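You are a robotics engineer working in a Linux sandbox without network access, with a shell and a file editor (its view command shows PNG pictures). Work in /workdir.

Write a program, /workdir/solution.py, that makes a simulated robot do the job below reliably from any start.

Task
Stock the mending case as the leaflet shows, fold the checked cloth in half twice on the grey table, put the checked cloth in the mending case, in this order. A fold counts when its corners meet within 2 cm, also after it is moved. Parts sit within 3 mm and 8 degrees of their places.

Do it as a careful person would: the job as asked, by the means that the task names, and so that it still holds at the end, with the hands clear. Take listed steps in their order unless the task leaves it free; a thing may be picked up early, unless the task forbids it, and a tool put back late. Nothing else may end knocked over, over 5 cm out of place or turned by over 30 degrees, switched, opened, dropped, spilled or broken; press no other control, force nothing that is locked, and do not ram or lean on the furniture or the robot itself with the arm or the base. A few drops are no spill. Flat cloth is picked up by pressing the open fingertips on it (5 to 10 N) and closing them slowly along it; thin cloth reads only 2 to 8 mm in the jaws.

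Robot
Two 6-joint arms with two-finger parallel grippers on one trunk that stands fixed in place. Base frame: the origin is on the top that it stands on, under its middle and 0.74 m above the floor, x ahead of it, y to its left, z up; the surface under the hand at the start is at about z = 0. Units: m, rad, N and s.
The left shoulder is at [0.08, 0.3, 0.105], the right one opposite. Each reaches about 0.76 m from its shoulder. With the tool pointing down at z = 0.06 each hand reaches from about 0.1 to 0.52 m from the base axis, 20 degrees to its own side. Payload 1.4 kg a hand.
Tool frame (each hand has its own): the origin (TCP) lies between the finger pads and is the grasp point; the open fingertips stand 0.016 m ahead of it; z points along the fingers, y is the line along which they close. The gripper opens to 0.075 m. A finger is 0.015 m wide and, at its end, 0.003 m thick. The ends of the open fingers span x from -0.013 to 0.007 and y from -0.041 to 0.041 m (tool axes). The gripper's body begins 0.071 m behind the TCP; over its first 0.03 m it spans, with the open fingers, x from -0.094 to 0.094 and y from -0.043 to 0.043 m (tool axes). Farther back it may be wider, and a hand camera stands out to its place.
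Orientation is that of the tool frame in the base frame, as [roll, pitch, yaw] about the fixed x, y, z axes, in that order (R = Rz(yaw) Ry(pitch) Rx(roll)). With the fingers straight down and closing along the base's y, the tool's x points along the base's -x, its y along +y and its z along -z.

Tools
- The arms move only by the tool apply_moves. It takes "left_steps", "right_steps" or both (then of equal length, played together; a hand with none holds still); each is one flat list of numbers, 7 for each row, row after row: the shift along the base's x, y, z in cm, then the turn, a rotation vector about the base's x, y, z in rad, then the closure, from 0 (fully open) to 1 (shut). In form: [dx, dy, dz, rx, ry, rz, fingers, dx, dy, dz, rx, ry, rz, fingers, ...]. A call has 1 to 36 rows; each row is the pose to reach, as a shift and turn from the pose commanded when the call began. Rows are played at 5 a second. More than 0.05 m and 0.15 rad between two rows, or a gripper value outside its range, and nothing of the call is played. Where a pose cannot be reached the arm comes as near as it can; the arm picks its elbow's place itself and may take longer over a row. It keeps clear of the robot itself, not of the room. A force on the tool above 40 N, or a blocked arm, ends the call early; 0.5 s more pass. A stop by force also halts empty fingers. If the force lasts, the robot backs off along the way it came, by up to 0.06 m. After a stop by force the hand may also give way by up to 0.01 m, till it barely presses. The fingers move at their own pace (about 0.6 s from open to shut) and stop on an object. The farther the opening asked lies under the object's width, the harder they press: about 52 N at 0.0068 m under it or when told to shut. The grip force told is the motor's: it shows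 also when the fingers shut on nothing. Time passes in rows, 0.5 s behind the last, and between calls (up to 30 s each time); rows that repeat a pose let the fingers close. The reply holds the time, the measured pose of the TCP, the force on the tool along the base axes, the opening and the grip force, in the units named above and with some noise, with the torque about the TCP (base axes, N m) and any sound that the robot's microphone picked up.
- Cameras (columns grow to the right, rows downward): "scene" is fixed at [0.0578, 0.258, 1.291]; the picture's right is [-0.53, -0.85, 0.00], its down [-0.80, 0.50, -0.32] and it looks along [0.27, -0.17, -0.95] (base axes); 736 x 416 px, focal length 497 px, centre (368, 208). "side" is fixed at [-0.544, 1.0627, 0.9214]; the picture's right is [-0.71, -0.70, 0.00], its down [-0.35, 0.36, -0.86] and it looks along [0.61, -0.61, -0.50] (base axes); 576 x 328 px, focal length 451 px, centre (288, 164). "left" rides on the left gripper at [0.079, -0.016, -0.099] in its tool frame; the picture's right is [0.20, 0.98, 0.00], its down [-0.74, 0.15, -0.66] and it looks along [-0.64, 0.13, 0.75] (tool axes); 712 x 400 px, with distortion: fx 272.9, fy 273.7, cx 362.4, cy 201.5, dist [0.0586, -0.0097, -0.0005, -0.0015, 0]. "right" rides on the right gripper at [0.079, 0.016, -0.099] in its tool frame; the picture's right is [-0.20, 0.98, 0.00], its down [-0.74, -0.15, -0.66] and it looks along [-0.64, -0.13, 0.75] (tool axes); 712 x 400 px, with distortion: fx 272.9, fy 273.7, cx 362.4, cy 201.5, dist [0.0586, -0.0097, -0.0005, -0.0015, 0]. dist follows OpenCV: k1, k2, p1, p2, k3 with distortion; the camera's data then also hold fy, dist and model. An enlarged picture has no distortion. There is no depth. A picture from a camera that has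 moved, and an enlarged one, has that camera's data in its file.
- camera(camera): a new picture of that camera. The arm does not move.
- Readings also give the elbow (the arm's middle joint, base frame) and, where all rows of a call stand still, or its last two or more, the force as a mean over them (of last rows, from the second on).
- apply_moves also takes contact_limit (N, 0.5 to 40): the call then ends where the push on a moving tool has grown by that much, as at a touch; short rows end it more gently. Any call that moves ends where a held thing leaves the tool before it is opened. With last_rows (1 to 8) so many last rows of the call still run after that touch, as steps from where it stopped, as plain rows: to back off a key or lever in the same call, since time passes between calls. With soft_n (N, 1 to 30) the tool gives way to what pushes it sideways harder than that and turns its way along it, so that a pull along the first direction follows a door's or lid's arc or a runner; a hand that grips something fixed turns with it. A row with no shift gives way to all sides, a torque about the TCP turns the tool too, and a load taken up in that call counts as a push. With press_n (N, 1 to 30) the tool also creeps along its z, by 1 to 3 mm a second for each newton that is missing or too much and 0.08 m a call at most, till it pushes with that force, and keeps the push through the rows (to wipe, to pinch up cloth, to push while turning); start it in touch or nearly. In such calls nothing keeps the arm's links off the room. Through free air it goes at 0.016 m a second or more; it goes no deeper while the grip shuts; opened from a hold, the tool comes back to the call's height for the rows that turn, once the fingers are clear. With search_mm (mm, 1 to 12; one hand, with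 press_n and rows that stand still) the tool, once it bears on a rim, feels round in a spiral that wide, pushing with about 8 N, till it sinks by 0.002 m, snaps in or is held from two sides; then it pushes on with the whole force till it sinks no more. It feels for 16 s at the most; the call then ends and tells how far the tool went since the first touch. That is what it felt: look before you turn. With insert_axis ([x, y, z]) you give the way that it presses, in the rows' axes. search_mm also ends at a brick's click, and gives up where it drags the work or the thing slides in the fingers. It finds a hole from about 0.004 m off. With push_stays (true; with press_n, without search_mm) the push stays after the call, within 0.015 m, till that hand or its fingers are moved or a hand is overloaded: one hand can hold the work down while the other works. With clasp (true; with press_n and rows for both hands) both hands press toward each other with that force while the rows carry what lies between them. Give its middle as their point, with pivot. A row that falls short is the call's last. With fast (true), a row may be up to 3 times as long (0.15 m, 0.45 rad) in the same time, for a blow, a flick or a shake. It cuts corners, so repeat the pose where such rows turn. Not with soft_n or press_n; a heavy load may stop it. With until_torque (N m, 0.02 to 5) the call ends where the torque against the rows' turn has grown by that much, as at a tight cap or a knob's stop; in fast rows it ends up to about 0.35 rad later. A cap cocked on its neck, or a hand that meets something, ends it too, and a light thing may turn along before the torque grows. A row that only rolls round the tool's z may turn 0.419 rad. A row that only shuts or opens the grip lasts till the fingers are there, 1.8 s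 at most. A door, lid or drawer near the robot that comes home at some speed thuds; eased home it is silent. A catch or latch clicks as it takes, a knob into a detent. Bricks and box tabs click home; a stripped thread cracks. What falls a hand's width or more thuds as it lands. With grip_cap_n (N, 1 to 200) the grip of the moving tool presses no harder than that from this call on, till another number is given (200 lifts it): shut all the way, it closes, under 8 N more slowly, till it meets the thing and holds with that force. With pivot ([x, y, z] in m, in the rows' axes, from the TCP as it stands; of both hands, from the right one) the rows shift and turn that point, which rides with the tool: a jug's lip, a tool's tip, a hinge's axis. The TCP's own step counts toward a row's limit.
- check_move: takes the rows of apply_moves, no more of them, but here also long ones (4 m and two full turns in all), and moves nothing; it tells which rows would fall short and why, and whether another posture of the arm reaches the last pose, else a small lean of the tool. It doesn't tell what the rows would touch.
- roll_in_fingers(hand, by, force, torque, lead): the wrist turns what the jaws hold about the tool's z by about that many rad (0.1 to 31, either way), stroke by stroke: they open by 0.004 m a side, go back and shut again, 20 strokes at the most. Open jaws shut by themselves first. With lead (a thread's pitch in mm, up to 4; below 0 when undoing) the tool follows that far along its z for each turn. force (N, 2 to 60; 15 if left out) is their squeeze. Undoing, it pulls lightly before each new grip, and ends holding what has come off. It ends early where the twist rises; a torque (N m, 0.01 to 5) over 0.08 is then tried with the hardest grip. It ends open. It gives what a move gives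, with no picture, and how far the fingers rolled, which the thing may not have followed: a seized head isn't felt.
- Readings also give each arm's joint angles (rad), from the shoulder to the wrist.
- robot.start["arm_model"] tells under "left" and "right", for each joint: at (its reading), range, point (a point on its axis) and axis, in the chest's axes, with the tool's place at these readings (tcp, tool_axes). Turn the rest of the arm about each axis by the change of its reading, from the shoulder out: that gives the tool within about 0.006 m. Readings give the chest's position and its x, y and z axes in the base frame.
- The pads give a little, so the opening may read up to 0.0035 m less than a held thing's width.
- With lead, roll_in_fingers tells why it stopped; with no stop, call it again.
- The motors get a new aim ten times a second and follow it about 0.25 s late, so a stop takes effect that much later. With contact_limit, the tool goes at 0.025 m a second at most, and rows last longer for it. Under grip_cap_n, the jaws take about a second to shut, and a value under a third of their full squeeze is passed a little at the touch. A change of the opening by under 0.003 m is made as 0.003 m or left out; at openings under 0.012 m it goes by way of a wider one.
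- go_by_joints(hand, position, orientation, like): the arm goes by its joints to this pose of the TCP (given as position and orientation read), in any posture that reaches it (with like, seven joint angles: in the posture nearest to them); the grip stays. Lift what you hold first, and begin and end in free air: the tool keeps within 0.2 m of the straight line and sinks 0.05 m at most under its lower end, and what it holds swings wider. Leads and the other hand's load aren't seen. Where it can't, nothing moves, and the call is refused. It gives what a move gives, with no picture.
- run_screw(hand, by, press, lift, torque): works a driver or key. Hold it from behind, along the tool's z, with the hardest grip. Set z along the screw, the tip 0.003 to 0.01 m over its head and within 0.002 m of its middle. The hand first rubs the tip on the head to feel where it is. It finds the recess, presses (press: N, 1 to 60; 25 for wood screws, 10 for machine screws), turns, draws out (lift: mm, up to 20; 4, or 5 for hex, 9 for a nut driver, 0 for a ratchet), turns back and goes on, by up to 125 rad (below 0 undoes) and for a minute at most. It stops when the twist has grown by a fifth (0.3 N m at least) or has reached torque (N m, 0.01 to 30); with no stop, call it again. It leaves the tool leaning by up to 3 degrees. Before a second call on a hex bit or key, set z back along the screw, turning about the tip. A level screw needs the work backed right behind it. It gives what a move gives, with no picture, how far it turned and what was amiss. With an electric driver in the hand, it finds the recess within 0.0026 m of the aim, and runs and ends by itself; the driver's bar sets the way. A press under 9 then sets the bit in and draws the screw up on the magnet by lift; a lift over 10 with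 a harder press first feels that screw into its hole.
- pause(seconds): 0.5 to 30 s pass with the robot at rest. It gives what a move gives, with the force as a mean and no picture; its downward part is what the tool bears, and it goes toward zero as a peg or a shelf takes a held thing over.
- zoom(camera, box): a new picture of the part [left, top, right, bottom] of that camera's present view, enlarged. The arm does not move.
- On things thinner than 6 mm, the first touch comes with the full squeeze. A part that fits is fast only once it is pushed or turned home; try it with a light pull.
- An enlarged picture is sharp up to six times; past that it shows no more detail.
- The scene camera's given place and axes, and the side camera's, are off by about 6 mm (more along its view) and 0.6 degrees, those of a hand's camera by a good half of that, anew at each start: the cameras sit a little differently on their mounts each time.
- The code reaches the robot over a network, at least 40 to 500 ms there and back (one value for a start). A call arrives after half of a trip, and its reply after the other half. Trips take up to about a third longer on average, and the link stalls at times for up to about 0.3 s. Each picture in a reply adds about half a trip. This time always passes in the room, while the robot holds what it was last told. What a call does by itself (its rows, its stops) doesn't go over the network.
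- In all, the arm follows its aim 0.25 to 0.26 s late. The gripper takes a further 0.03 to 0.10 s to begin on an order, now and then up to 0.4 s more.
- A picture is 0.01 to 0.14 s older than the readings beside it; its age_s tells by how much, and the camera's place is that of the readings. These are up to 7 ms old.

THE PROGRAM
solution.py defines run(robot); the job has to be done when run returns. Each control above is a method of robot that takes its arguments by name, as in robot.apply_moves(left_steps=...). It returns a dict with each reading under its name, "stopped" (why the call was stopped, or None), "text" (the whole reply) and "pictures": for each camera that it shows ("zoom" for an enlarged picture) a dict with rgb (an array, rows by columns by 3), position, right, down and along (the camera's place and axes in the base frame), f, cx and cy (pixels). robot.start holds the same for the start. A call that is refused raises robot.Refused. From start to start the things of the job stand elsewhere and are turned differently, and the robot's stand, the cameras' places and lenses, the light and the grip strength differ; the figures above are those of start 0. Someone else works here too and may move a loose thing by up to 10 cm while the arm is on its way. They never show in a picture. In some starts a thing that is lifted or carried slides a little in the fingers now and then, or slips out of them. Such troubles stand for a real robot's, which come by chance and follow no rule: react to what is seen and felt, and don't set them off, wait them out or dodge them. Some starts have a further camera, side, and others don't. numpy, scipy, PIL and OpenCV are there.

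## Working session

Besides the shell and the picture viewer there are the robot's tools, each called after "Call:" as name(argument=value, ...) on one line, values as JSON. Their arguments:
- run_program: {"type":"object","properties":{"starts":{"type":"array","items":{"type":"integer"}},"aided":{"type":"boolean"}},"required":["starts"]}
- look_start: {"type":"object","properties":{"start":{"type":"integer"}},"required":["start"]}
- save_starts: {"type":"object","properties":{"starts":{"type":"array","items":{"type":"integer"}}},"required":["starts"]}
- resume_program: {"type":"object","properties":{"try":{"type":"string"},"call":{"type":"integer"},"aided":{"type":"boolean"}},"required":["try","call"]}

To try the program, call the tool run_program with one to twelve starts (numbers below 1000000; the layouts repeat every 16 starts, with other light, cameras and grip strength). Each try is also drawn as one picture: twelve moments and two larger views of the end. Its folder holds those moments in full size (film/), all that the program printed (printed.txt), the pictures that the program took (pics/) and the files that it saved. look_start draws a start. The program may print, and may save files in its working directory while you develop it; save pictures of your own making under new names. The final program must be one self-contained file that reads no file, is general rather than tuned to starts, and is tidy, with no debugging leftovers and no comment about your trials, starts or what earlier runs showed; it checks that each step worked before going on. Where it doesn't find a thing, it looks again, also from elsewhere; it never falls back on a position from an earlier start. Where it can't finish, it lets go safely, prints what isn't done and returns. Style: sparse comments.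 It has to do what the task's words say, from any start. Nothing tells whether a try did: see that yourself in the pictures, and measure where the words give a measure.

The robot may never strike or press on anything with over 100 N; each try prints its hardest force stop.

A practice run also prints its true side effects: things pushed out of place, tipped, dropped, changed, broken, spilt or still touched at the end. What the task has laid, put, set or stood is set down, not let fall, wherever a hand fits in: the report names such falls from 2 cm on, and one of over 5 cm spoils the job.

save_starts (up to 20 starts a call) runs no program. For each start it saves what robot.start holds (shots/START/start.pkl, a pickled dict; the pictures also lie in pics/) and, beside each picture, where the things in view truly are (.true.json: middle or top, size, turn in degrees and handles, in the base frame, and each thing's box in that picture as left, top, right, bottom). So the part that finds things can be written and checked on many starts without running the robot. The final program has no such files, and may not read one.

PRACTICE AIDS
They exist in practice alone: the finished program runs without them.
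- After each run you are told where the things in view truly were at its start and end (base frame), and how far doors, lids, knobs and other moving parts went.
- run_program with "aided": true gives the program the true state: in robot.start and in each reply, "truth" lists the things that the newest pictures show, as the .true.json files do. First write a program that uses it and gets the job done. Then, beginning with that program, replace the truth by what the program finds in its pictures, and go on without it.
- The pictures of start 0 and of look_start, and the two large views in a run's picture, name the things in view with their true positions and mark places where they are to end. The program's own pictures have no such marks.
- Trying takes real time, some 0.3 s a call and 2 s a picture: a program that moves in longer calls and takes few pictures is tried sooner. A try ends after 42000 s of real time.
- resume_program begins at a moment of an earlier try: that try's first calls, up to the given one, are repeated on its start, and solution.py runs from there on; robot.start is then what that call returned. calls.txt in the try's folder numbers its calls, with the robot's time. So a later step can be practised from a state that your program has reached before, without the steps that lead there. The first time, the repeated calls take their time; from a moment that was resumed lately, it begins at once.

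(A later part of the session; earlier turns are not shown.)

```bash
cd /workdir && cat t212.py; cat t217.py; cat t208.py; ls runs | sed 's/_start.*//' | uniq -c | tail -32 | tr '\n' ' '
```

```text
from t210 import *
import collections
G=collections.defaultdict(list)
for r in R: G[r['name'][:3]].append(r)
for k,g in G.items():
    f=[r for r in g if not r['near']]; n=[r for r in g if r['near']]
    print(k,'inset %.1f depth %.1f dx %.1f dy %.1f x30 %.1f'%tuple(np.mean([r[q] for r in g]) for q in('inset','depth','dx','dy','x30')),'| far S',*sorted('%2d%s'%(r['S'],'*'*r['redo']) for r in f),'| near',*sorted('%2d%s'%(r['S'],'*'*r['redo']) for r in n),'| ok',sum(r['M']<=20 for r in g),len(g))
from t193 import *
o=[]
for r in rows:
    if r['top']>=35: continue
    t=open('runs/'+r['name'].replace('/','_start')+'/log.txt').read(); t=t[t.rindex('STATE ready2'):t.index('STATE fold2')]
    n=len(re.findall('NOTE behind',t)); m=re.findall(r'held r0:(\S+) r3:(\S+) gaps (\S+) (\S+)',t)
    if not m: continue
    r0,r3=[float(x.split(',')[0]) for x in m[-1][:2]]; a=r['a'].copy(); a[:2,0]-=(-27-r['base'])
    up=float(re.findall(r'now shut \S+,\S+,(\S+)',t)[-1]); R=np.array(re.findall(r'roll (\S+) (\S+) landing (\S+)',t),float)
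    cen=(a[0,0]+a[1,0]-a[2,0]-a[3,0])/2; cy=(a[0,1]+a[1,1]-a[2,1]-a[3,1])/2
    o.append((cen,cy,float(m[-1][3]),float(m[-1][2]),r['fb'],abs(r['fb']),n>1,up<7,r0,r3,R[:,1].sum(),R[1:,1].sum(),r['h']>.15,len(R))); r['A']=a
O=np.array(o,float); N='cen cy gap lgap fb afb redo low r0 r3 towed towed1 slant rounds'.split(); print(len(O),O[:,:2].mean(0),O[:,:2].std(0))
for k in range(2,len(N)): print('%-7s %.1f sd %.1f  x: r %.2f slope %.2f | y: r %.2f slope %.2f'%(N[k],O[:,k].mean(),O[:,k].std(),np.corrcoef(O[:,k],O[:,0])[0,1],np.polyfit(O[:,k],O[:,0],1)[0],np.corrcoef(O[:,k],O[:,1])[0,1],np.polyfit(O[:,k],O[:,1],1)[0]))
A=np.array([r['A'] for r in rows if 'A' in r])
for ks in ([],['afb'],['afb','redo'],['afb','redo','low'],['afb','redo','towed1'],['afb','redo','towed1','gap']):
    Xm=np.c_[np.ones(len(O)),O[:,[N.index(k) for k in ks]]]; w=np.linalg.lstsq(Xm,O[:,0],rcond=None)[0]; B=A.copy(); B[:,:2,0]-=(Xm@w)[:,None]
    print(ks,w.round(2),'sd %.1f'%(O[:,0]-Xm@w).std(),'ok %.2f'%(M(B)<=20).mean(),'ok18 %.2f'%(M(B)<=18).mean())
B=A.copy(); B[:,:2,0]-=O[:,:1]; print('perfect x',(M(B)<=20).mean(),(M(B)<=18).mean()); B[:,:2,1]-=O[:,1:2]; print('perfect xy',(M(B)<=20).mean(),(M(B)<=18).mean())
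import sys,numpy as np
from t193 import *
for r in sorted(rows,key=lambda r:(r['h']>.15,r['lay'])):
    a=(r['a']-r['a'][3]); P=r['p']
    f=lambda v:','.join('%3.0f'%x for x in v)
    print('%-8s L%-2d h%5.2f top%2.0f fb%3.0f'%(r['name'],r['lay'],r['h'],r['top'],r['fb']),'| c0',f(a[0]),'c3',f(a[1]),'c2',f(a[2][:2]),'| pre30',f((P[3]-P[0])[:2]),'21',f((P[2]-P[1])[:2]),'| M%3.0f'%M(r['a']),'' if r['b'] is None else '%3.0f'%M(r['b']))
     12 176      12 177      12 178      12 179      12 180      12 181      12 182      12 183      12 184      12 185      12 186       2 188      12 189       2 190      12 191      12 192      12 193      12 194      12 195       1 196       1 197       1 198       1 199       1 200       1 201       1 202       1 203       1 204       1 205      12 206      12 207      12 208 
```

```bash
cd /workdir && cat t210.py t211.py t193.py; python3 t211.py xx '(18[0-9]|19[0-5]|20[67])' | tail -40; python3 t212.py xx '(18[0-9]|19[0-5]|20[67])' | tail -16; ./lg 207_start6 'now|corner|GAP|behind|held|roll' | tail -42
```

```text
import sys,os,re,numpy as np
from t193 import get,M,turn
def P(s): return np.array([[float(x) for x in w.split(',')] for w in s.replace('|','').split()])
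R=[]
for r in sorted(os.listdir('runs')):
    if not re.match(sys.argv[2],r) or not os.path.exists(f'runs/{r}/log.txt'): continue
    t=open(f'runs/{r}/log.txt').read()
    if 'STATE fold2' not in t or 'STATE ready2' not in t: continue
    u=t[t.rindex('STATE ready2'):t.index('STATE fold2')]
    try:
        p=P(re.findall(r'now pressed (.*)',u)[0]); s=P(re.findall(r'now shut (.*)',u)[0]); c=s
        e=p[0]-p[1]; h=np.arctan2(e[1],e[0]); hh=re.findall(r'NOTE aside \S+ (\S+)',u); h=float(hh[-1]) if hh else h
        a=turn(get(re.findall(r'cloth sheet.*max.*',u)[-1]),h)
    except Exception as x: continue
    p,s,c=turn(p,h),turn(s,h),turn(c,h)
    F=[eval(x) for x in re.findall(r'move r \d+ .*F (\[.*?\])',u[:u.index('now shut')])[-3:]]; F=turn(np.array(F,float),h)
    n=len(re.findall('NOTE behind',u)); S=a[0,0]-a[1,0]+a[3,0]-a[2,0]
    R.append(dict(name=r,near=int(r.split('start')[1])%16 in(0,5,6,12,14,15),depth=p[0,0]-p[5,0]+18.5,d3=p[3,0]-p[5,0]+18.5,inset=p[5,1]-p[0,1],y30=p[3,1]-p[0,1],x30=p[3,0]-p[0,0],z=p[5,2],dz=s[5,2]-p[5,2],dx=s[5,0]-p[5,0],dy=s[5,1]-p[5,1],Fz=F[0,2],Fx0=F[0,0],Fx1=F[1,0],Fz2=F[2,2],z0=p[0,2],z3=p[3,2],redo=n>1,S=S,M=M(a),bad=n>1 or S>=19,up=s[0,2]))
A={k:np.array([r[k] for r in R],float) for k in R[0] if k!='name'}
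N=A['near']>0;B=A['bad']>0
if __name__=='__main__':
  print(len(R),N.sum(),'bad near %.2f far %.2f'%(B[N].mean(),B[~N].mean()))
  for k,v in A.items():
    q=np.quantile(v,[0,.2,.4,.6,.8,1]); 
    print('%-6s near %5.1f±%.1f far %5.1f±%.1f | good %5.1f bad %5.1f | r %.2f |'%(k,v[N].mean(),v[N].std(),v[~N].mean(),v[~N].std(),v[~B].mean(),v[B].mean(),np.corrcoef(v,B)[0,1]),*['<%.0f:%.2f'%(b,B[(v>=a)&(v<=b)].mean()) for a,b in zip(q,q[1:])])
from t210 import *
print(len(R))
for key,edges in (('inset',[15,22,24,26,27,28,29,30,31,32,33,34,36,40]),('depth',[20,26,28,29,30,31,32,33,34,40])):
  v=A[key]
  for a,b in zip(edges,edges[1:]):
    k=(v>=a)&(v<b)
    if k.any(): print(key,a,b,'n',k.sum(),'bad %.2f redo %.2f low %.2f S %.1f M<=20 %.2f | near %d %.2f far %d %.2f'%(B[k].mean(),A['redo'][k].mean(),(A['up'][k]<6).mean(),A['S'][k].mean(),(A['M'][k]<=20).mean(),(k&N).sum(),B[k&N].mean(),(k&~N).sum(),B[k&~N].mean()))
import sys,os,re,numpy as np,pickle
def get(l):
    m=re.findall(r'@\S+ 3:(\S+) 2:(\S+) 1:(\S+) \| max (\d+)',l)
    d=np.array([[0,0,0]]+[[float(x) for x in w.split(',')] for w in m[-1][:3]]); return d-d[1]
M=lambda d:np.linalg.norm(d[...,:,None,:]-d[...,None,:,:],axis=-1).max((-1,-2))
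def turn(d,h): c,s=np.cos(h),np.sin(h); d=d.copy(); d[...,:2]=d[...,:2]@np.array([[c,-s],[s,c]]); return d
rows=[]
for r in sorted(os.listdir('runs')):
    if not re.match(sys.argv[1],r) or not os.path.exists(f'runs/{r}/log.txt'): continue
    t=open(f'runs/{r}/log.txt').read()
    if 'STATE fold2' not in t or 'NOTE aside' not in t or not re.search('roll .* landing',t): continue
    L=lambda s:re.findall(r'cloth sheet.*max.*',s)[-1]
    l=L(t[:t.index('STATE fold2')]); h=float(re.findall(r'NOTE aside \S+ (\S+)',t)[-1])
    try: a=turn(get(l),h); b=get(L(t))[:,[1,0,2]]*[-1,1,1] if 'NOTE overhang' in t else None
    except Exception: continue
    p=np.array([[float(x) for x in w.split(',')] for w in re.findall(r'now pressed (.*)',t[t.rindex('STATE ready2'):])[0].replace('|','').split()])
    R=np.array(re.findall(r'roll (\S+) (\S+) landing (\S+)',t),float)
    base=float(re.findall(r'LANDING = .35, (\S+)',open(f'runs/{r}/solution.py').read())[0])*1000
    rows.append(dict(name=r.replace('_start','/'),h=h,top=float(l.split()[-2])*1000,a=a,b=b,p=turn(p,h),base=base,fb=R[-1,2]-base,lay=int(r.split('start')[1])%16))
if __name__=='__main__':
  np.set_printoptions(precision=1,suppress=True,linewidth=200)
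  F=[r for r in rows if r['top']<29]
  for k,G in dict(near=[r for r in F if r['h']>.15],far=[r for r in F if r['h']<=.15]).items():
    A=np.array([r['a'] for r in G]); A[:,:2,0]-=np.array([-27-r['base'] for r in G])[:,None]; P=np.array([r['p'] for r in G])
    print(k,len(G),'c0 c3 c2 rel c1',A.mean(0)[[0,1,2]].ravel() if 0 else (A-A[:,3:]).mean(0)[:3].ravel(),'sd',(A-A[:,3:]).std(0)[:3].ravel())
    print('  before 3-0',(P[:,3]-P[:,0]).mean(0),(P[:,3]-P[:,0]).std(0),'2-1',(P[:,2]-P[:,1]).mean(0),(P[:,2]-P[:,1]).std(0))
    print('  slopes y: 3-0',np.polyfit((P[:,3]-P[:,0])[:,1],(A[:,1]-A[:,0])[:,1],1)*[10,1],'2-1',np.polyfit((P[:,2]-P[:,1])[:,1],(A[:,2]-A[:,3])[:,1],1)*[10,1])
    S=np.array([(r['b']-r['b'][3])-(r['a']-r['a'][3]) for r in G if r['b'] is not None]); print('  stow',len(S),S.mean(0)[:3].ravel(),'sd',S.std(0)[:3].ravel())
151
inset 15 22 n 2 bad 0.00 redo 0.00 low 0.50 S 5.4 M<=20 0.00 | near 0 nan far 2 0.00
inset 24 26 n 1 bad 0.00 redo 0.00 low 0.00 S 7.8 M<=20 0.00 | near 1 0.00 far 0 nan
inset 26 27 n 5 bad 0.20 redo 0.00 low 0.00 S 12.7 M<=20 0.60 | near 5 0.20 far 0 nan
inset 27 28 n 11 bad 0.09 redo 0.00 low 0.18 S 7.9 M<=20 0.64 | near 7 0.00 far 4 0.25
inset 28 29 n 15 bad 0.07 redo 0.00 low 0.07 S 10.4 M<=20 0.87 | near 11 0.09 far 4 0.00
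inset 29 30 n 31 bad 0.13 redo 0.00 low 0.03 S 12.8 M<=20 0.71 | near 14 0.07 far 17 0.18
inset 30 31 n 35 bad 0.14 redo 0.06 low 0.11 S 12.5 M<=20 0.74 | near 15 0.13 far 20 0.15
inset 31 32 n 18 bad 0.50 redo 0.28 low 0.28 S 13.1 M<=20 0.67 | near 7 0.29 far 11 0.64
inset 32 33 n 10 bad 0.20 redo 0.20 low 0.30 S 8.9 M<=20 0.70 | near 2 0.00 far 8 0.25
inset 33 34 n 11 bad 0.45 redo 0.09 low 0.18 S 15.1 M<=20 0.55 | near 1 0.00 far 10 0.50
inset 34 36 n 10 bad 0.30 redo 0.30 low 0.30 S 13.0 M<=20 0.50 | near 2 0.00 far 8 0.38
inset 36 40 n 2 bad 1.00 redo 0.50 low 0.00 S 24.2 M<=20 0.50 | near 2 1.00 far 0 nan
depth 20 26 n 5 bad 0.20 redo 0.20 low 0.20 S 5.6 M<=20 0.60 | near 1 0.00 far 4 0.25
depth 26 28 n 5 bad 0.60 redo 0.40 low 0.40 S 13.2 M<=20 0.60 | near 0 nan far 5 0.60
depth 28 29 n 6 bad 0.33 redo 0.00 low 0.00 S 14.6 M<=20 0.67 | near 0 nan far 6 0.33
depth 29 30 n 25 bad 0.12 redo 0.04 low 0.12 S 12.0 M<=20 0.76 | near 7 0.00 far 18 0.17
depth 30 31 n 30 bad 0.17 redo 0.07 low 0.10 S 12.7 M<=20 0.77 | near 15 0.07 far 15 0.27
depth 31 32 n 37 bad 0.19 redo 0.05 low 0.11 S 11.1 M<=20 0.65 | near 20 0.20 far 17 0.18
depth 32 33 n 24 bad 0.29 redo 0.17 low 0.17 S 13.7 M<=20 0.71 | near 11 0.18 far 13 0.38
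depth 33 34 n 13 bad 0.08 redo 0.00 low 0.23 S 9.8 M<=20 0.46 | near 9 0.00 far 4 0.25
depth 34 40 n 6 bad 0.67 redo 0.33 low 0.33 S 16.0 M<=20 0.50 | near 4 0.50 far 2 1.00
180 inset 30.2 depth 31.0 dx -16.0 dy 3.0 x30 -12.6 | far S  9 10 10 11 11 17 | near  5  6  9 12 15 15 | ok 10 12
181 inset 31.8 depth 31.0 dx -16.9 dy 2.6 x30 -12.8 | far S  7*  8 12 13 14 36 | near  5  6 -2 10 12 15 | ok 6 12
183 inset 30.1 depth 31.6 dx -15.8 dy 3.1 x30 -12.5 | far S  9 10 13 14 14* 15 16 | near  1  5  8 -1 -4 | ok 7 12
184 inset 30.6 depth 31.2 dx -15.6 dy 3.0 x30 -12.4 | far S  4  4  9 10 15 15 18 | near  6 11 18 20 | ok 8 11
185 inset 30.3 depth 30.7 dx -16.0 dy 3.1 x30 -12.9 | far S  9 12 12 12* 18 19 23 | near  2  5*  9 -19 | ok 8 11
186 inset 30.9 depth 30.6 dx -17.3 dy 2.7 x30 -13.6 | far S  4 10 18 20 21 26 | near  7 11 13 17 | ok 9 10
188 inset 29.1 depth 32.1 dx -15.9 dy 2.5 x30 -13.1 | far S 15 | near 19 | ok 1 2
189 inset 30.3 depth 30.6 dx -16.9 dy 2.4 x30 -13.4 | far S  5* 14 14 15 16 22 | near  5 11 13 15 22 | ok 8 11
191 inset 29.9 depth 31.1 dx -16.4 dy 2.9 x30 -12.4 | far S  5  9 -1 12 12 13 15 20 | near 10 12 17 28* | ok 8 12
192 inset 31.7 depth 30.6 dx -15.3 dy 2.3 x30 -12.8 | far S  4  5  6  8 14 18* | near  3*  6  8 11 19 38* | ok 10 12
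193 inset 29.3 depth 31.5 dx -15.4 dy 2.6 x30 -13.1 | far S  4  6  9 11 12 15 | near  0  7  9 12 13 13 | ok 8 12
195 inset 29.3 depth 30.3 dx -15.9 dy 2.3 x30 -11.1 | far S  2 -3 26 30 | near  0  5 10 10 13 14 14 34 | ok 6 12
206 inset 29.6 depth 31.4 dx -14.7 dy 2.1 x30 -13.0 | far S  3  5 -1 14 | near  7  8  9 10 11 11 12 12 | ok 9 12
207 inset 32.3 depth 30.8 dx -14.3 dy 2.6 x30 -12.4 | far S  4*  7*  8* 11 20* 21 22 27 28 29* | near | ok 4 10/workdir/t211.py:7: RuntimeWarning: Mean of empty slice.
  if k.any(): print(key,a,b,'n',k.sum(),'bad %.2f redo %.2f low %.2f S %.1f M<=20 %.2f | near %d %.2f far %d %.2f'%(B[k].mean(),A['redo'][k].mean(),(A['up'][k]<6).mean(),A['S'][k].mean(),(A['M'][k]<=20).mean(),(k&N).sum(),B[k&N].mean(),(k&~N).sum(),B[k&~N].mean()))
numpy/_core/_methods.py:144: RuntimeWarning: invalid value encountered in scalar divide
  ret = ret.dtype.type(ret / rcount)
grep: /workdir/runs/207_start6/log.txt: No such file or directory
```

```bash
cd /workdir && cat t165.py t173.py t175.py; ls runs | grep ^206; cat devlib.py | head -60
```

```text
"""t165.py REGEX [pre] : top views of the finished second fold"""
from devlib import *
import re,os
ims=[]
for name in sorted(os.listdir('runs')):
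    if not re.match(sys.argv[1],name): continue
    t=open(f'runs/{name}/log.txt').read()
    if 'STATE fold2' not in t: continue
    tag='ready2' if sys.argv[2:] else 'fold2'
    V=runviews(name); n1=int(re.findall(rf'(\d+) \d+s +STATE {tag}',t)[-1])
    v=[v for v in V if v['camera']=='scene' and v['n']<=n1 and 'survey' in v['who']][-1]
    c=place(state(f'{name}/state_{tag}.pkl').sheet.frame); a=.19 if sys.argv[2:] else .125
    xs,ys=np.arange(a,-a,-.001),np.arange(.125,-.125,-.001)
    w=load(v); px=w.project(c+grid(xs,ys,[.006])).reshape(len(xs),-1,2).astype(np.float32)
    im=cv2.remap(bgr(w),px[...,0]-.5,px[...,1]-.5,cv2.INTER_LINEAR)
    m=re.findall(r'max (\d+)',t[:t.index('STATE fold2')])[-1],re.findall(r'max (\d+)',t)[-1]
    cv2.putText(im,f"{name.replace('_start','/')} M{m[0]}>{m[1]} as{float(re.findall(r'NOTE aside (.S+)'.replace('.S','[^ ]'),t)[-1]):.0f}",(3,14),0,.45,(0,255,255),1); ims.append(im)
n=6 if len(ims)<=12 else 8
while len(ims)%n: ims.append(ims[0]*0)
cv2.imwrite('v/a.png',np.vstack([np.hstack(ims[i:i+n]) for i in range(0,len(ims),n)]))
import sys,glob,cv2,numpy as np
rows=[]; W=int(sys.argv[1]); H=W*9//16
for spec in sys.argv[2:]:
    run,ns=spec.split(':'); ims=[]
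    for n in ns.split(','):
        f=glob.glob(f'runs/{run.replace("/","_start")}/pics/{int(n):03d}_*.png')[0]; im=cv2.resize(cv2.imread(f),(W,H),interpolation=cv2.INTER_AREA); cv2.putText(im,run+' '+n,(5,18),0,.5,(0,255,255),1); ims.append(im)
    rows.append(np.hstack(ims))
cv2.imwrite('v/a.png',np.vstack(rows))
"""final-build runs: right camera during fold 2 (before pinch, peek, first look, last pull, after stroke)"""
import sys,glob,cv2,json,numpy as np
rows=[]
def pics(run):
    fs=sorted(glob.glob(f'runs/{run.replace("/","_start")}/pics/*_zoom.png'),key=lambda f:int(f.split('/')[-1].split('_')[0]))
    J=[json.load(open(f[:-4]+'.json')) for f in fs]
    R=[(f,j) for f,j in zip(fs,J) if j['f']<330 and j['position'][2]<.33 and j['along'][1]>.75][-12:]
    k=max(i for i,(f,j) in enumerate(R) if j['position'][0]>.36 and i<len(R)-3)
    return [r[0] for r in R[k-1:]]
if __name__=='__main__':
  for run in sys.argv[1:]:
    P=pics(run); ims=[]
    for f in (P[0],P[1],P[2],P[-2],P[-1]):
        im=cv2.imread(f)[40:250,110:480]; im=cv2.resize(np.clip(im*(200/np.percentile(im,98)),0,255).astype(np.uint8),(360,204)); cv2.putText(im,run+' '+f.split('/')[-1][:3],(5,14),0,.45,(0,255,255),1); ims.append(im)
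    rows.append(np.hstack(ims))
  cv2.imwrite('v/a.png',np.vstack(rows))
206_start0
206_start13
206_start2
206_start400
206_start401
206_start404
206_start405
206_start406
206_start412
206_start414
206_start415
206_start6
import glob,pickle,json,sys,time
from mont import mont
def dev(*a,level=1,**k):
    if level<=VERB: print(*[np.round(x,4) if isinstance(x,(np.ndarray,float,np.floating)) else x for x in a])
VERB=1
for f in sorted(glob.glob('/workdir/src/[0-9]*.py')): exec(compile(open(f).read(),f,'exec'))
np.set_printoptions(precision=4,suppress=True,linewidth=200)
def picframe(p): return pose(p['position'],Rotation.from_matrix(np.array([p['right'],p['down'],p['along']]).T).as_matrix())
def shot(i,name='scene'):
    p=pickle.load(open(f'/workdir/shots/{i}/start.pkl','rb'))['pictures'][name]; rgb=p['rgb']
    if 'dist' in p:
        K=np.array([[p['f'],0,p['cx']-.5],[0,p['fy'],p['cy']-.5],[0,0,1]]); K2=K.copy(); K2[1,1]=p['f']; rgb=cv2.undistort(rgb,K,p['dist'],None,K2)
    return View(rgb,p['f'],(p['cx'],p['cy']),picframe(p),tint(grey_of(rgb))-TABLE_TINT)
def truth(i):
    T={}
    for j in range(i%16,36,16):
      for f in glob.glob(f'/workdir/shots/{j}/pics/*.true.json'):
        for t in json.load(open(f))['things']: T[(t['name'],tuple(t.get('centre',t.get('top'))))]=t
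    return list(T.values())
def bgr(v): return np.ascontiguousarray(v.rgb[...,::-1].astype(np.uint8))
def dots(im,uv,col=(0,255,0),r=0):
    for u,v in uv.reshape(-1,2):
        if 0<=u<im.shape[1]-1 and 0<=v<im.shape[0]-1: cv2.circle(im,(int(round(u)),int(round(v))),r,col,-1)
    return im
def truecase(i):
    tr=[t for t in truth(i) if t['name']=='mending case' and 'top' in t][0]['top']; return pose([tr[0]-.18,tr[1],0])
def trueparts(i):
    T=[t for t in json.load(open(f'/workdir/v/parts.json'))[str(i%16)].items()]
    return {k:np.array(v+[0.]) for k,v in T}
def fingers_in_camera(gap,mount=CAMERA):
    return [apply(inverse(mount),[[x,s*(gap/2+t),z] for x,z in FINGER for t in (0,finger_thickness(z))]) for s in (1,-1)]
def picview(f,cast=None,gap=.075):
    p=json.load(open(f[:-4]+'.json')); rgb=cv2.imread(f)[...,::-1]
    if 'dist' in p:
        K=np.array([[p['f'],0,p['cx']-.5],[0,p['fy'],p['cy']-.5],[0,0,1]]); K2=K.copy(); K2[1,1]=p['f']; rgb=cv2.undistort(rgb,K,np.array(p['dist']),None,K2)
    return View(rgb,p['f'],(p['cx'],p['cy']),picframe(p),tint(grey_of(rgb))-TABLE_TINT if cast is None else cast,fingers_in_camera(gap) if gap is not None else ())

def runviews(run):
    """views of a run: list of dicts with .view loaded lazily"""
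    d=glob.glob(f'/workdir/runs/{run}')[0]; out=[]
    with open(d+'/views.pkl','rb') as f:
        while True:
            try: out.append(pickle.load(f))
            except EOFError: break
    fs=sorted(glob.glob(d+'/pics/*_zoom.png'),key=lambda f:int(f.split('/')[-1].split('_')[0]))
    if len(fs)!=len(out): print('pictures',len(fs),'views',len(out))
    for m,f in zip(out[::-1],fs[::-1]): m['file']=f
    return out
def load(m): return View(cv2.imread(m['file'])[...,::-1],m['focal'],m['centre'],m['frame'],m['cast'],m['screens'])
def state(f):
    import io
    class U(pickle.Unpickler):
        def persistent_load(self, name): return globals()[name]
    return U(open('/workdir/runs/'+f,'rb')).load()
def keep(*a): pass
def note_call(*a): pass
def shot_rig(i):
    start=pickle.load(open(f'/workdir/shots/{i}/start.pkl','rb'))
    class R:
        class Refused(Exception): pass
```

```bash
cd /workdir && cat > t220.py <<'E'
"""right camera, last views of fold 2, enlarged round the open corner"""
from devlib import *
import re,os
rows=[]
for name in sys.argv[1:]:
    name=name.replace('/','_start'); t=open(f'runs/{name}/log.txt').read()
    V=runviews(name); n1=int(re.findall(r'(\d+) \d+s +STATE fold2',t)[-1]); n0=int(re.findall(r'(\d+) \d+s +STATE ready2',t)[-1])
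    R=[v for v in V if v['camera']=='right' and n0<=v['n']<=n1 and 'survey' not in v['who']]
    print(name,[v['who'][-1][:9] for v in R]); ims=[]
    for v in [R[0],R[1],R[-5],R[-4],R[-3]]:
        im=cv2.imread(v['file'])[40:250,170:500]; im=cv2.resize(np.clip(im*(220/np.percentile(im,98)),0,255).astype(np.uint8),(396,252),interpolation=cv2.INTER_CUBIC); ims.append(im)
    cv2.putText(ims[0],name,(5,14),0,.45,(0,255,255),1); rows.append(np.hstack(ims))
cv2.imwrite('v/a.png',np.vstack(rows))
E
python3 t220.py 206/0 206/13 206/400 206/404; ./lg 206_start400 'now|GAP|held|cloth' | tail -40
```

```text
206_start0 ['see_corne', 'dev_look', 'dev_look', 'missed', 'dev_look', 'dev_look', 'dev_look', 'dev_look', 'track_lyi', 'track_lyi', 'pull_to_e', 'shortfall', 'track_lyi', 'shortfall', 'track_lyi', 'shortfall', 'dev_step', 'dev_step', 'dev_step', 'leave', 'see_corne']
206_start13 ['see_corne', 'dev_look', 'dev_look', 'missed', 'dev_look', 'dev_look', 'dev_look', 'dev_look', 'track_lyi', 'track_lyi', 'pull_to_e', 'shortfall', 'track_lyi', 'shortfall', 'track_lyi', 'shortfall', 'track_lyi', 'shortfall', 'dev_step', 'dev_step', 'dev_step', 'leave', 'see_corne']
206_start400 ['see_corne', 'dev_look', 'dev_look', 'missed', 'dev_look', 'dev_look', 'dev_look', 'dev_look', 'track_lyi', 'track_lyi', 'pull_to_e', 'shortfall', 'track_lyi', 'shortfall', 'track_lyi', 'shortfall', 'dev_step', 'dev_step', 'dev_step', 'leave', 'see_corne']
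206_start404 ['see_corne', 'dev_look', 'dev_look', 'missed', 'dev_look', 'dev_look', 'dev_look', 'dev_look', 'track_lyi', 'track_lyi', 'pull_to_e', 'shortfall', 'track_lyi', 'shortfall', 'track_lyi', 'shortfall', 'dev_step', 'dev_step', 'dev_step', 'leave', 'see_corne']
7 11s cloth sheet [388. 229.] -0.09 [350. 342.] 0.92 | 227,417,2 205,84,1 536,55,1 559,388,1 | max 0 0.002 1.0
24 48s cloth sheet [309. 175.] 0.02 [344. 340.] 0.93 | 130,344,2 142,12,1 475,19,1 458,352,1 | max 0 0.004 1.0
41 81s now pressed 134,341,2 147,9,1 479,16,1 463,350,1 | 446,329,-1 467,29,2
45 84s now loaded 134,341,2 147,9,1 479,16,1 463,350,1 | 447,329,-1 467,29,1
47 88s now shut 152,343,2 169,9,1 468,19,1 452,345,6 | 451,329,-1 468,28,1
50 93s GAP 2.8 2.2
54 106s now hanging 445,378,31 463,45,24 464,34,331 458,363,338 | 460,348,336 461,45,332
57 114s now trailing 438,366,1 422,33,2 275,34,160 273,360,164 | 274,345,163 275,46,159
63 119s held l3:16,0,11 r2:11,1,11 gaps 2.8 2.0
64 119s now aimed 434,366,1 426,32,2 365,33,68 359,361,62 | 359,345,60 366,45,65
68 124s held l0:31,30,44 l3:15,0,11 r2:11,0,11 gaps 2.8 2.0
69 124s now aimed 434,366,1 426,32,2 385,31,46 404,358,36 | 403,342,34 386,43,44
73 134s now down 442,365,1 422,32,2 397,31,11 421,358,10 | 419,343,7 398,42,8
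77 137s now wide 442,365,1 422,32,1 411,28,5 435,354,5 | 437,343,10 410,38,14
81 141s now open 442,365,1 422,32,1 411,28,5 435,354,5 | 439,343,36 411,38,45
88 154s now flat 442,365,1 422,32,1 422,27,3 443,353,3 | 427,344,4 402,36,6
97 171s cloth sheet [357. 198.] -0.07 [176. 347.] 0.91 | 03:1,-12 z1,2 12:-1,-5 z1,2 | max 12 0.015 0.53
114 210s cloth sheet [263. 149.] -1.29 [176. 353.] 0.90 | 03:-12,-6 z1,2 12:-5,0 z1,2 | max 13 0.015 0.53
131 246s cloth sheet [246. 139.] -1.34 [175. 352.] 0.90 | 03:-11,-5 z1,2 12:-5,0 z1,3 | max 12 0.015 0.53
147 278s now pressed 433,107,1 109,26,1 104,26,3 422,102,2 | 382,240,3 415,131,1
151 280s now loaded 433,107,1 109,26,1 104,26,3 422,102,2 | 380,238,2 411,131,1
153 285s now shut 415,112,13 118,28,1 112,28,3 421,105,18 | 368,235,4 404,130,1
156 291s GAP 2.5 2.8
159 293s now checked 401,109,37 118,32,1 112,32,3 404,100,45 | 362,233,39 394,130,32
163 297s now lift 400,109,89 131,36,1 125,36,3 402,101,97 | 360,233,77 392,130,83
167 302s now high 463,123,168 253,79,1 247,79,3 463,113,174 | 433,253,167 457,145,165
171 308s now low 377,106,82 253,79,1 245,79,3 375,98,91 | 347,233,79 373,126,72
175 308s held r0:14,-2,-2 r3:17,-1,-14 gaps 2.5 2.8
183 321s now pull 290,100,34 253,79,1 245,78,3 286,92,42 | 274,231,25 290,121,25
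189 330s now pull 270,96,33 254,76,1 246,75,3 267,89,41 | 255,226,27 268,117,24
195 339s now pull 265,94,33 254,76,1 246,75,3 262,86,41 | 249,224,24 262,114,24
198 348s now down 261,93,25 254,77,1 246,74,3 258,85,33 | 247,222,17 257,114,16
203 351s now wide 253,91,21 254,77,1 246,74,3 249,79,23 | 244,223,15 255,110,14
205 355s now open 250,89,12 254,77,1 246,74,3 244,79,16 | 219,222,53 230,102,50
213 368s now open 260,91,11 265,81,1 257,77,2 255,83,14 | 240,226,55 254,117,46
234 398s now open 260,99,10 266,89,1 259,85,2 257,91,13 | 268,108,47 368,-150,431
239 406s cloth sheet [323. 178.] 0.23 [172. 181.] 0.92 | @256,94 3:-3,-8,3 2:-1,-14,-8 1:6,-10,-9 | max 16 0.019 0.28
```

View /workdir/v/a.png

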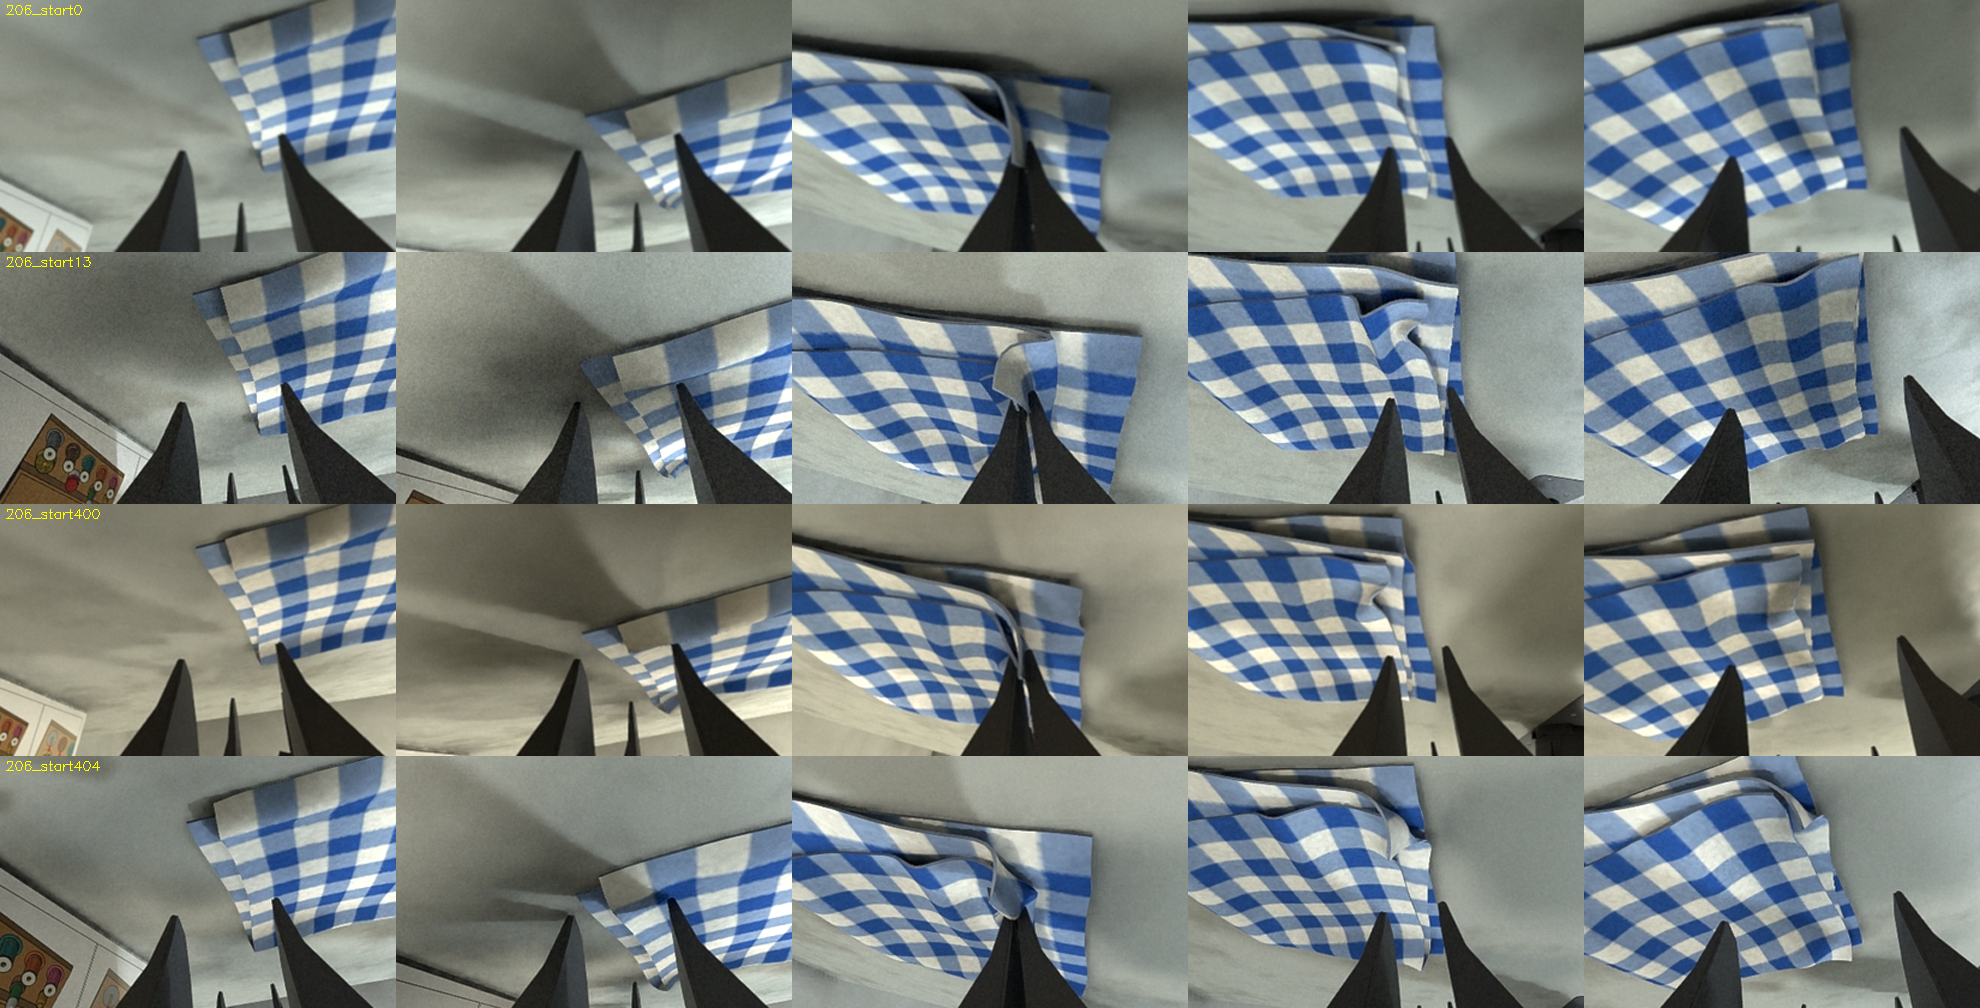

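```bash
cd /workdir && cat x/c6.py x/drape.py | head -90; for d in runs/028_*; do echo $d; grep -E 'cloth|GAP|VAR' $d/log.txt | cut -c1-220 | head -12; done 2>/dev/null | head -60; sed -n 330,420p src/5_robot.py; sed -n 278,292p src/7_cloth.py
```

```text
V={13:{},29:dict(tilt=.4,dir=-1),45:dict(open1=.035,open2=.04),61:dict(open1=.06,open2=.07),77:dict(inset=.06),93:dict(dir=-1,H=.18)}
def run(robot):
  try:
    n,rig=ready(robot); P.update(V.get(n,{})); f=Folder(rig)
    f.survey(); fold1(f); save_state(f,rig,'fold1'); fold2(f); save_state(f,rig,'fold2'); f.stow(); f.survey()
  except Exception: dev('CRASH',traceback.format_exc()[-400:])
P=dict(open1=.045,open2=.05,inset=.03,H=.2,tilt=0.,travel=.22,spread=.002,press=9,step=.012)
def ends(views,fr,length,y):
    a=edge_offset(views,fr@pose([-length/2,y,0])); b=edge_offset(views,fr@pose([length/2,y,0],rot(PI*Z)))
    dev('ends',a,b); return (a-b)/2
def best_pose(arm,spots,fr):
    g=grid([1,-1],span(.7,.05)); R=hand_down(heading(fr[:3,0])+g[:,0]*PI/2,g[:,1]); c=abs(g[:,1])
    for i,s in enumerate(spots):
        T=at_tip(s,R); c=c+(9 if i==0 else 1)*~arm.reaches(T,.05)+(arm.clearance(shifted(T,.01*Z),.04,alone=True)<.003)+3*np.maximum(-.62-np.nan_to_num(backward(arm.root,T)[:,2]),0)*(i==0)
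    dev('pose',arm.side,g[c.argmin()],c.min()); return R[c.argmin()]
def gather(rig,tools,opening,layers):
    for arm,t in tools.items(): arm.set_opening(opening); arm.travel(backed(t,.04))
    for arm,t in tools.items(): arm.settle(shifted(t,(.004+.003*layers)*Z))
    rig.play({arm:([arm.pressing(t,P['press']*s) for s in (0,.3,.6,1,1)],None) for arm,t in tools.items()})
    [arm.look() for arm in tools]
    ops=np.r_[np.linspace(opening,.012,12)[1:],np.zeros(8)]
    for _ in range(4):
        try: rig.play({arm:([arm.pressing(t,P['press'])]*len(ops),ops) for arm,t in tools.items()},grip_cap_n=200); break
        except Stopped as s:
            if 'left the tool' not in str(s): raise
            ops=ops[ops<max(a.gap for a in tools)]
    rig.play({arm:([shifted(t,h*Z) for h in (0,.008,.016,.024,.024)],0) for arm,t in tools.items()})
    dev('GAP',*[a.gap*1000 for a in tools]); [arm.look() for arm in tools]
def drape(f,fr,ys,length,layers,back):
    rig=f.rig; views=[rig.look(f.sheet.points(.04))]; T=P['travel']; H=P['H']
    xs={a:ends(views,fr,length,y) for a,y in ys.items()}
    path=[(0,.1),(-back,H),(-back+.15*T,.15),(-back+.5*T,.075),(-back+.85*T,.025),(-back+T,.006+.003*layers)]
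    pts={a:[apply(fr,[xs[a]+x,y*(1+P['spread']/.13*(z>0)),z]) for x,z in [(0,0)]+path] for a,y in ys.items()}
    R={a:best_pose(a,pts[a],fr) for a in ys}
    gather(rig,{a:at_tip(pts[a][0],R[a]) for a in ys},P[f'open{layers}'],layers)
    def go(i,j): rig.carry({a:[at_tip(pts[a][k],rot(P['tilt']*max(k-3,0)/3*fr[:3,1])@R[a]) for k in range(i,j)] for a in ys},P['step'])
    go(1,3); rig.look(f.sheet.points(.15)); dev_cloth('hang'); list(ys)[0].look()
    go(3,7); [a.look() for a in ys]; dev_cloth('down')
    f.let_go(ys,fr[:3,0]); f.sheet=Sheet(fr@pose((T-back-.07)*X),[.17,.33/layers]); f.survey()
def fold1(f):
    fr=f.sheet.frame; fr=max((fr@pose(0*Z,rot(i*PI/2*Z)) for i in range(4)),key=lambda e:P.get('dir',1)*e[0,0]); s=np.sign(fr[1,1])*(.168-P['inset'])
    drape(f,fr,{f.rig.left:s,f.rig.right:-s},.335,1,P['travel']-.05 if P.get('dir',1)>0 else P['travel']-.11)
def fold2(f):
    fr=f.sheet.frame; fr=min((fr@pose(0*Z,rot(i*PI/2*Z)) for i in range(4)),key=lambda e:e[1,0])
    drape(f,fr,{f.rig.left:0.},.335,2,P['travel']-.07)
runs/028_start13
10 14s  cloth sheet [337.  56.] 1.52 [339. 345.] 0.93 [[168,244,2],[159,-89,1],[491,-105,1],[500,229,1]] [] 0.002 1.0
25 53s  GAP 2.4 2.4
runs/028_start29
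7 10s  cloth sheet [334.  74.] 1.52 [339. 345.] 0.93 [[168,244,2],[159,-89,1],[491,-105,1],[500,229,1]] [] 0.002 1.0
22 40s  GAP 2.0 2.3
26 46s  cloth hang [[436,239,66],[436,-94,46],[430,-119,71],[446,212,44]] [36. 36.] 0.216 0.12
31 53s  cloth down [[358,250,1],[367,-83,1],[350,-112,1],[386,220,1]] [34. 41.] 0.021 0.54
runs/028_start45
10 14s  cloth sheet [326.  59.] 1.51 [340. 347.] 0.93 [[168,244,2],[159,-89,1],[491,-105,1],[500,229,1]] [] 0.002 1.0
25 61s  GAP 2.2 1.9
runs/028_start61
10 15s  cloth sheet [325.  71.] 1.53 [339. 346.] 0.92 [[168,244,2],[159,-89,1],[491,-105,1],[500,229,1]] [] 0.002 1.0
25 50s  GAP 2.1 3.3
runs/028_start77
12 17s  cloth sheet [336.  70.] 1.52 [339. 346.] 0.92 [[168,244,2],[159,-89,1],[491,-105,1],[500,229,1]] [] 0.002 1.0
27 50s  GAP 2.2 1.9
32 57s  cloth hang [[165,231,39],[134,-79,53],[163,-89,65],[178,218,53]] [23. 33.] 0.215 0.13
37 64s  cloth down [[227,239,2],[223,-95,1],[254,-105,1],[242,227,1]] [19. 33.] 0.025 0.49
44 78s  cloth sheet [316.  72.] 0.00 [180. 343.] 0.91 [[227,239,2],[224,-96,1],[254,-105,1],[243,227,1]] [20. 31.] 0.014 0.53
53 101s  GAP 3.5
56 106s  cloth hang [[256,263,38],[236,193,54],[261,189,42],[239,205,44]] [16. 27. 28. 61. 74. 75.] 0.211 0.08
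60 113s  cloth down [[205,144,1],[227,114,1],[247,136,1],[226,139,1]] [21. 22. 25. 30. 37. 43.] 0.041 0.25
65 122s  cloth sheet [307.  69.] 0.12 [177. 181.] 0.89 [[204,144,2],[227,114,1],[247,136,1],[226,140,1]] [21. 22. 26. 30. 38. 44.] 0.033 0.28
74 138s  GAP 7.4
77 147s  cloth laid [[280,-208,43],[285,-227,6],[308,-203,6],[285,-205,6]] [22. 23. 33. 37. 42. 47.] 0.046 0.27
82 156s  cloth sheet [ 380. -280.] 0.11 [181. 175.] 0.90 [[281,-208,43],[285,-227,6],[308,-202,6],[285,-204,6]] [23. 23. 34. 37. 42. 46.] 0.043 0.28
runs/028_start93
10 14s  cloth sheet [331.  79.] 1.52 [339. 347.] 0.92 [[168,244,2],[159,-89,1],[491,-105,1],[500,229,1]] [] 0.002 1.0
26 51s  GAP 2.3 1.9
30 56s  cloth hang [[426,234,31],[424,-99,25],[425,-103,29],[439,229,39]] [ 6. 16.] 0.195 0.07
35 63s  cloth down [[374,243,1],[369,-91,1],[368,-97,3],[374,237,3]] [6. 6.] 0.024 0.5
43 79s  cloth sheet [295.  85.] 1.55 [345. 174.] 0.90 [[374,243,1],[369,-91,1],[368,-97,3],[375,237,3]] [6. 6.] 0.014 0.53
52 100s  GAP 2.9
55 106s  cloth hang [[369,195,20],[365,190,25],[366,168,44],[367,201,36]] [ 8. 16. 17. 29. 34. 36.] 0.201 0.07
59 112s  cloth down [[376,153,1],[369,139,1],[359,67,1],[375,142,4]] [ 7. 11. 16. 73. 77. 88.] 0.049 0.25
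64 122s  cloth sheet [295.  78.] 1.55 [179. 171.] 0.88 [[376,154,1],[369,139,1],[359,67,1],[375,141,4]] [ 7. 13. 17. 73. 76. 89.] 0.027 0.27
73 139s  GAP 3.8
76 148s  cloth laid [[461,-204,6],[455,-212,6],[469,-234,6],[458,-221,11]] [10. 11. 18. 18. 26. 31.] 0.058 0.23
81 157s  cloth sheet [ 384. -283.] 1.54 [185. 170.] 0.88 [[461,-204,6],[455,-211,6],[469,-234,6],[458,-220,11]] [ 9. 11. 17. 18. 27. 31.] 0.032 0.27
    """How many such steps or turns lie between each pose and the next."""
    return np.maximum(norm(np.diff(place(way), axis=0)) / step, norm(rotvec(way[1:] @ inverse(way[:-1]))) / turn)


def paced(way):
    """Rows along closely spaced poses, slow at both ends."""
    gone = np.r_[0, np.cumsum(strides(way, .035, .12) + 1e-9)]
    count = int(gone[-1]) + 4
    speeds = np.minimum(np.minimum(np.arange(count) + 1, count - np.arange(count)), 4)
    marks = np.interp(np.cumsum(speeds) / speeds.sum() * gone[-1], gone, np.arange(len(way)))
    places = np.array([np.interp(marks, np.arange(len(way)), axis) for axis in place(way).T]).T
    turns = Slerp(np.arange(len(way)), Rotation.from_matrix(way[:, :3, :3]))(marks)
    return [*pose(places, turns.as_matrix()), way[-1]]


class Rig:
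    """The robot with its arms and cameras."""

    def __init__(self, robot):
        self.robot, self.reading, self.room, self.arms = robot, robot.start, Room(), ()
        self.random = np.random.default_rng(0)
        self.scene = Camera(self, 'scene')
        self.left, self.right = self.arms = Arm(self, 'left'), Arm(self, 'right')

    def call(self, control, **arguments):
        try:
            reply = getattr(self.robot, control)(**arguments)
        except self.robot.Refused as refusal:
            dev('REFUSED', control, str(refusal))  #D
            raise Trouble(f'the robot refused {control}: {refusal}') from None
        if 'right_position' in reply:
            self.reading = reply
            for arm in self.arms:
                arm.take_reading()
        note_call(self, control, arguments, reply)  #D
        return reply

    def allows(self, ways):
        """Whether the robot's own check passes the hands' lists of poses."""
        steps = {}
        for arm, tools in ways.items():
            tools = np.array(tools)[np.unique(np.linspace(0, len(tools) - 1, 30).astype(int))]
            steps.update(arm.steps(arm.aim_for(tools), np.full(len(tools), arm.opening)))
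        text = self.call('check_move', **steps)['text']
        dev('check', text[:200], level=2 if 'fall short' in text else 3)  #D
        return 'fall short' not in text

    def play(self, plans, **options):
        """Play poses and openings, given for each arm that moves."""
        ways = {arm: np.array([arm.goal, *tools]) for arm, (tools, _) in plans.items()}
        splits = 1 + np.max([strides(way, .045, .14) for way in ways.values()], 0).astype(int)
        rows, count = {}, splits.sum()
        for arm, (_, openings) in plans.items():
            tools = [tool for ends in zip(ways[arm], ways[arm][1:], splits) for tool in line(*ends[:2], 1, PI, ends[2])]
            if np.isnan(backward(arm.root, np.array(tools))).any():
                raise Trouble(f'the {arm.side} arm is too short')
            dev_room(arm, tools)  #D
            openings = np.broadcast_to(arm.opening if openings is None else openings, len(splits))
            rows[arm] = arm.aim_for(tools), np.repeat(openings, splits)
        for some in np.array_split(np.arange(count), -(-count // 24)):
            steps = {}
            for arm, (aims, openings) in rows.items():
                steps.update(arm.steps(aims[some], openings[some]))
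            reply = self.call('apply_moves', **steps, **options)
            short, fault = 'out of reach' in reply['text'], None
            for arm, (aims, openings) in rows.items():
                arm.aim, arm.opening, arm.halted = aims[some[-1]], openings[some[-1]], arm.halted or short
                if reply['stopped'] or short and norm(place(arm.aim) - place(arm.read_pose)) > .015:
                    arm.aim, arm.halted = arm.read_pose, True
                    fault = reply['stopped'] or f'the {arm.side} arm fell short'
            if fault:
                raise Stopped(fault)

    def carry(self, ways, step=.012, opening=None):
        """Move the hands in step through their lists of poses."""
        rows = {arm: [arm.goal] for arm in ways}
        for stops in zip(*ways.values()):
            count = max(len(line(rows[arm][-1], stop, step, .07)) for arm, stop in zip(ways, stops))
            for arm, stop in zip(ways, stops):
                rows[arm] += line(rows[arm][-1], stop, 1, PI, count)
        self.play({arm: (arm.leaning(tools[1:] + tools[-1:]), opening) for arm, tools in rows.items()})

    def take_places(self, tools, opening):
        """Bring the hands to their poses. One that finds the other in its way goes last."""
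        for arm in tools:
            arm.set_opening(opening)
        for arm in [arm for arm in tools if not arm.gets_to(*arm.leaning([tools[arm]]))]:
            arm.travel(*arm.leaning([tools[arm]]))

    def stand_aside(self, points, postures=RESTS):
        for arm in self.arms:
class FirstFold(Fold):
    """The cloth is lifted and laid down turned over, so that the crease left by the pinch ends up lying flat."""
    LAYERS, INSETS, DEPTHS, SPLAYS, STRETCH = 1, (.021, .021), (.032, .032), (.15, .15), .011
    FORCE, LEAD, PUSH, FARTHEST = 9, 0, 0, -.016
    SHORT, SKEW, ALONG = .013, .02, .009

    def aim_at_other_end(self):
        """Take the corners of the lying end as the goal, as far as the spacing of the held ones allows."""
        (left, right), spacing = self.arms, self.spacing()
        self.see_corners(self.arms, 1, .05)
        dev_held(self.arms); dev_now(self.rig, 'aimed')  #D
        self.corners[right] = self.corners[right] + self.SKEW * self.onward
        across = unit(self.corners[right] - self.corners[left])
        middle = (self.corners[left] + self.corners[right]) / 2 + self.ALONG * across
        self.onward = np.cross(across, Z)
```

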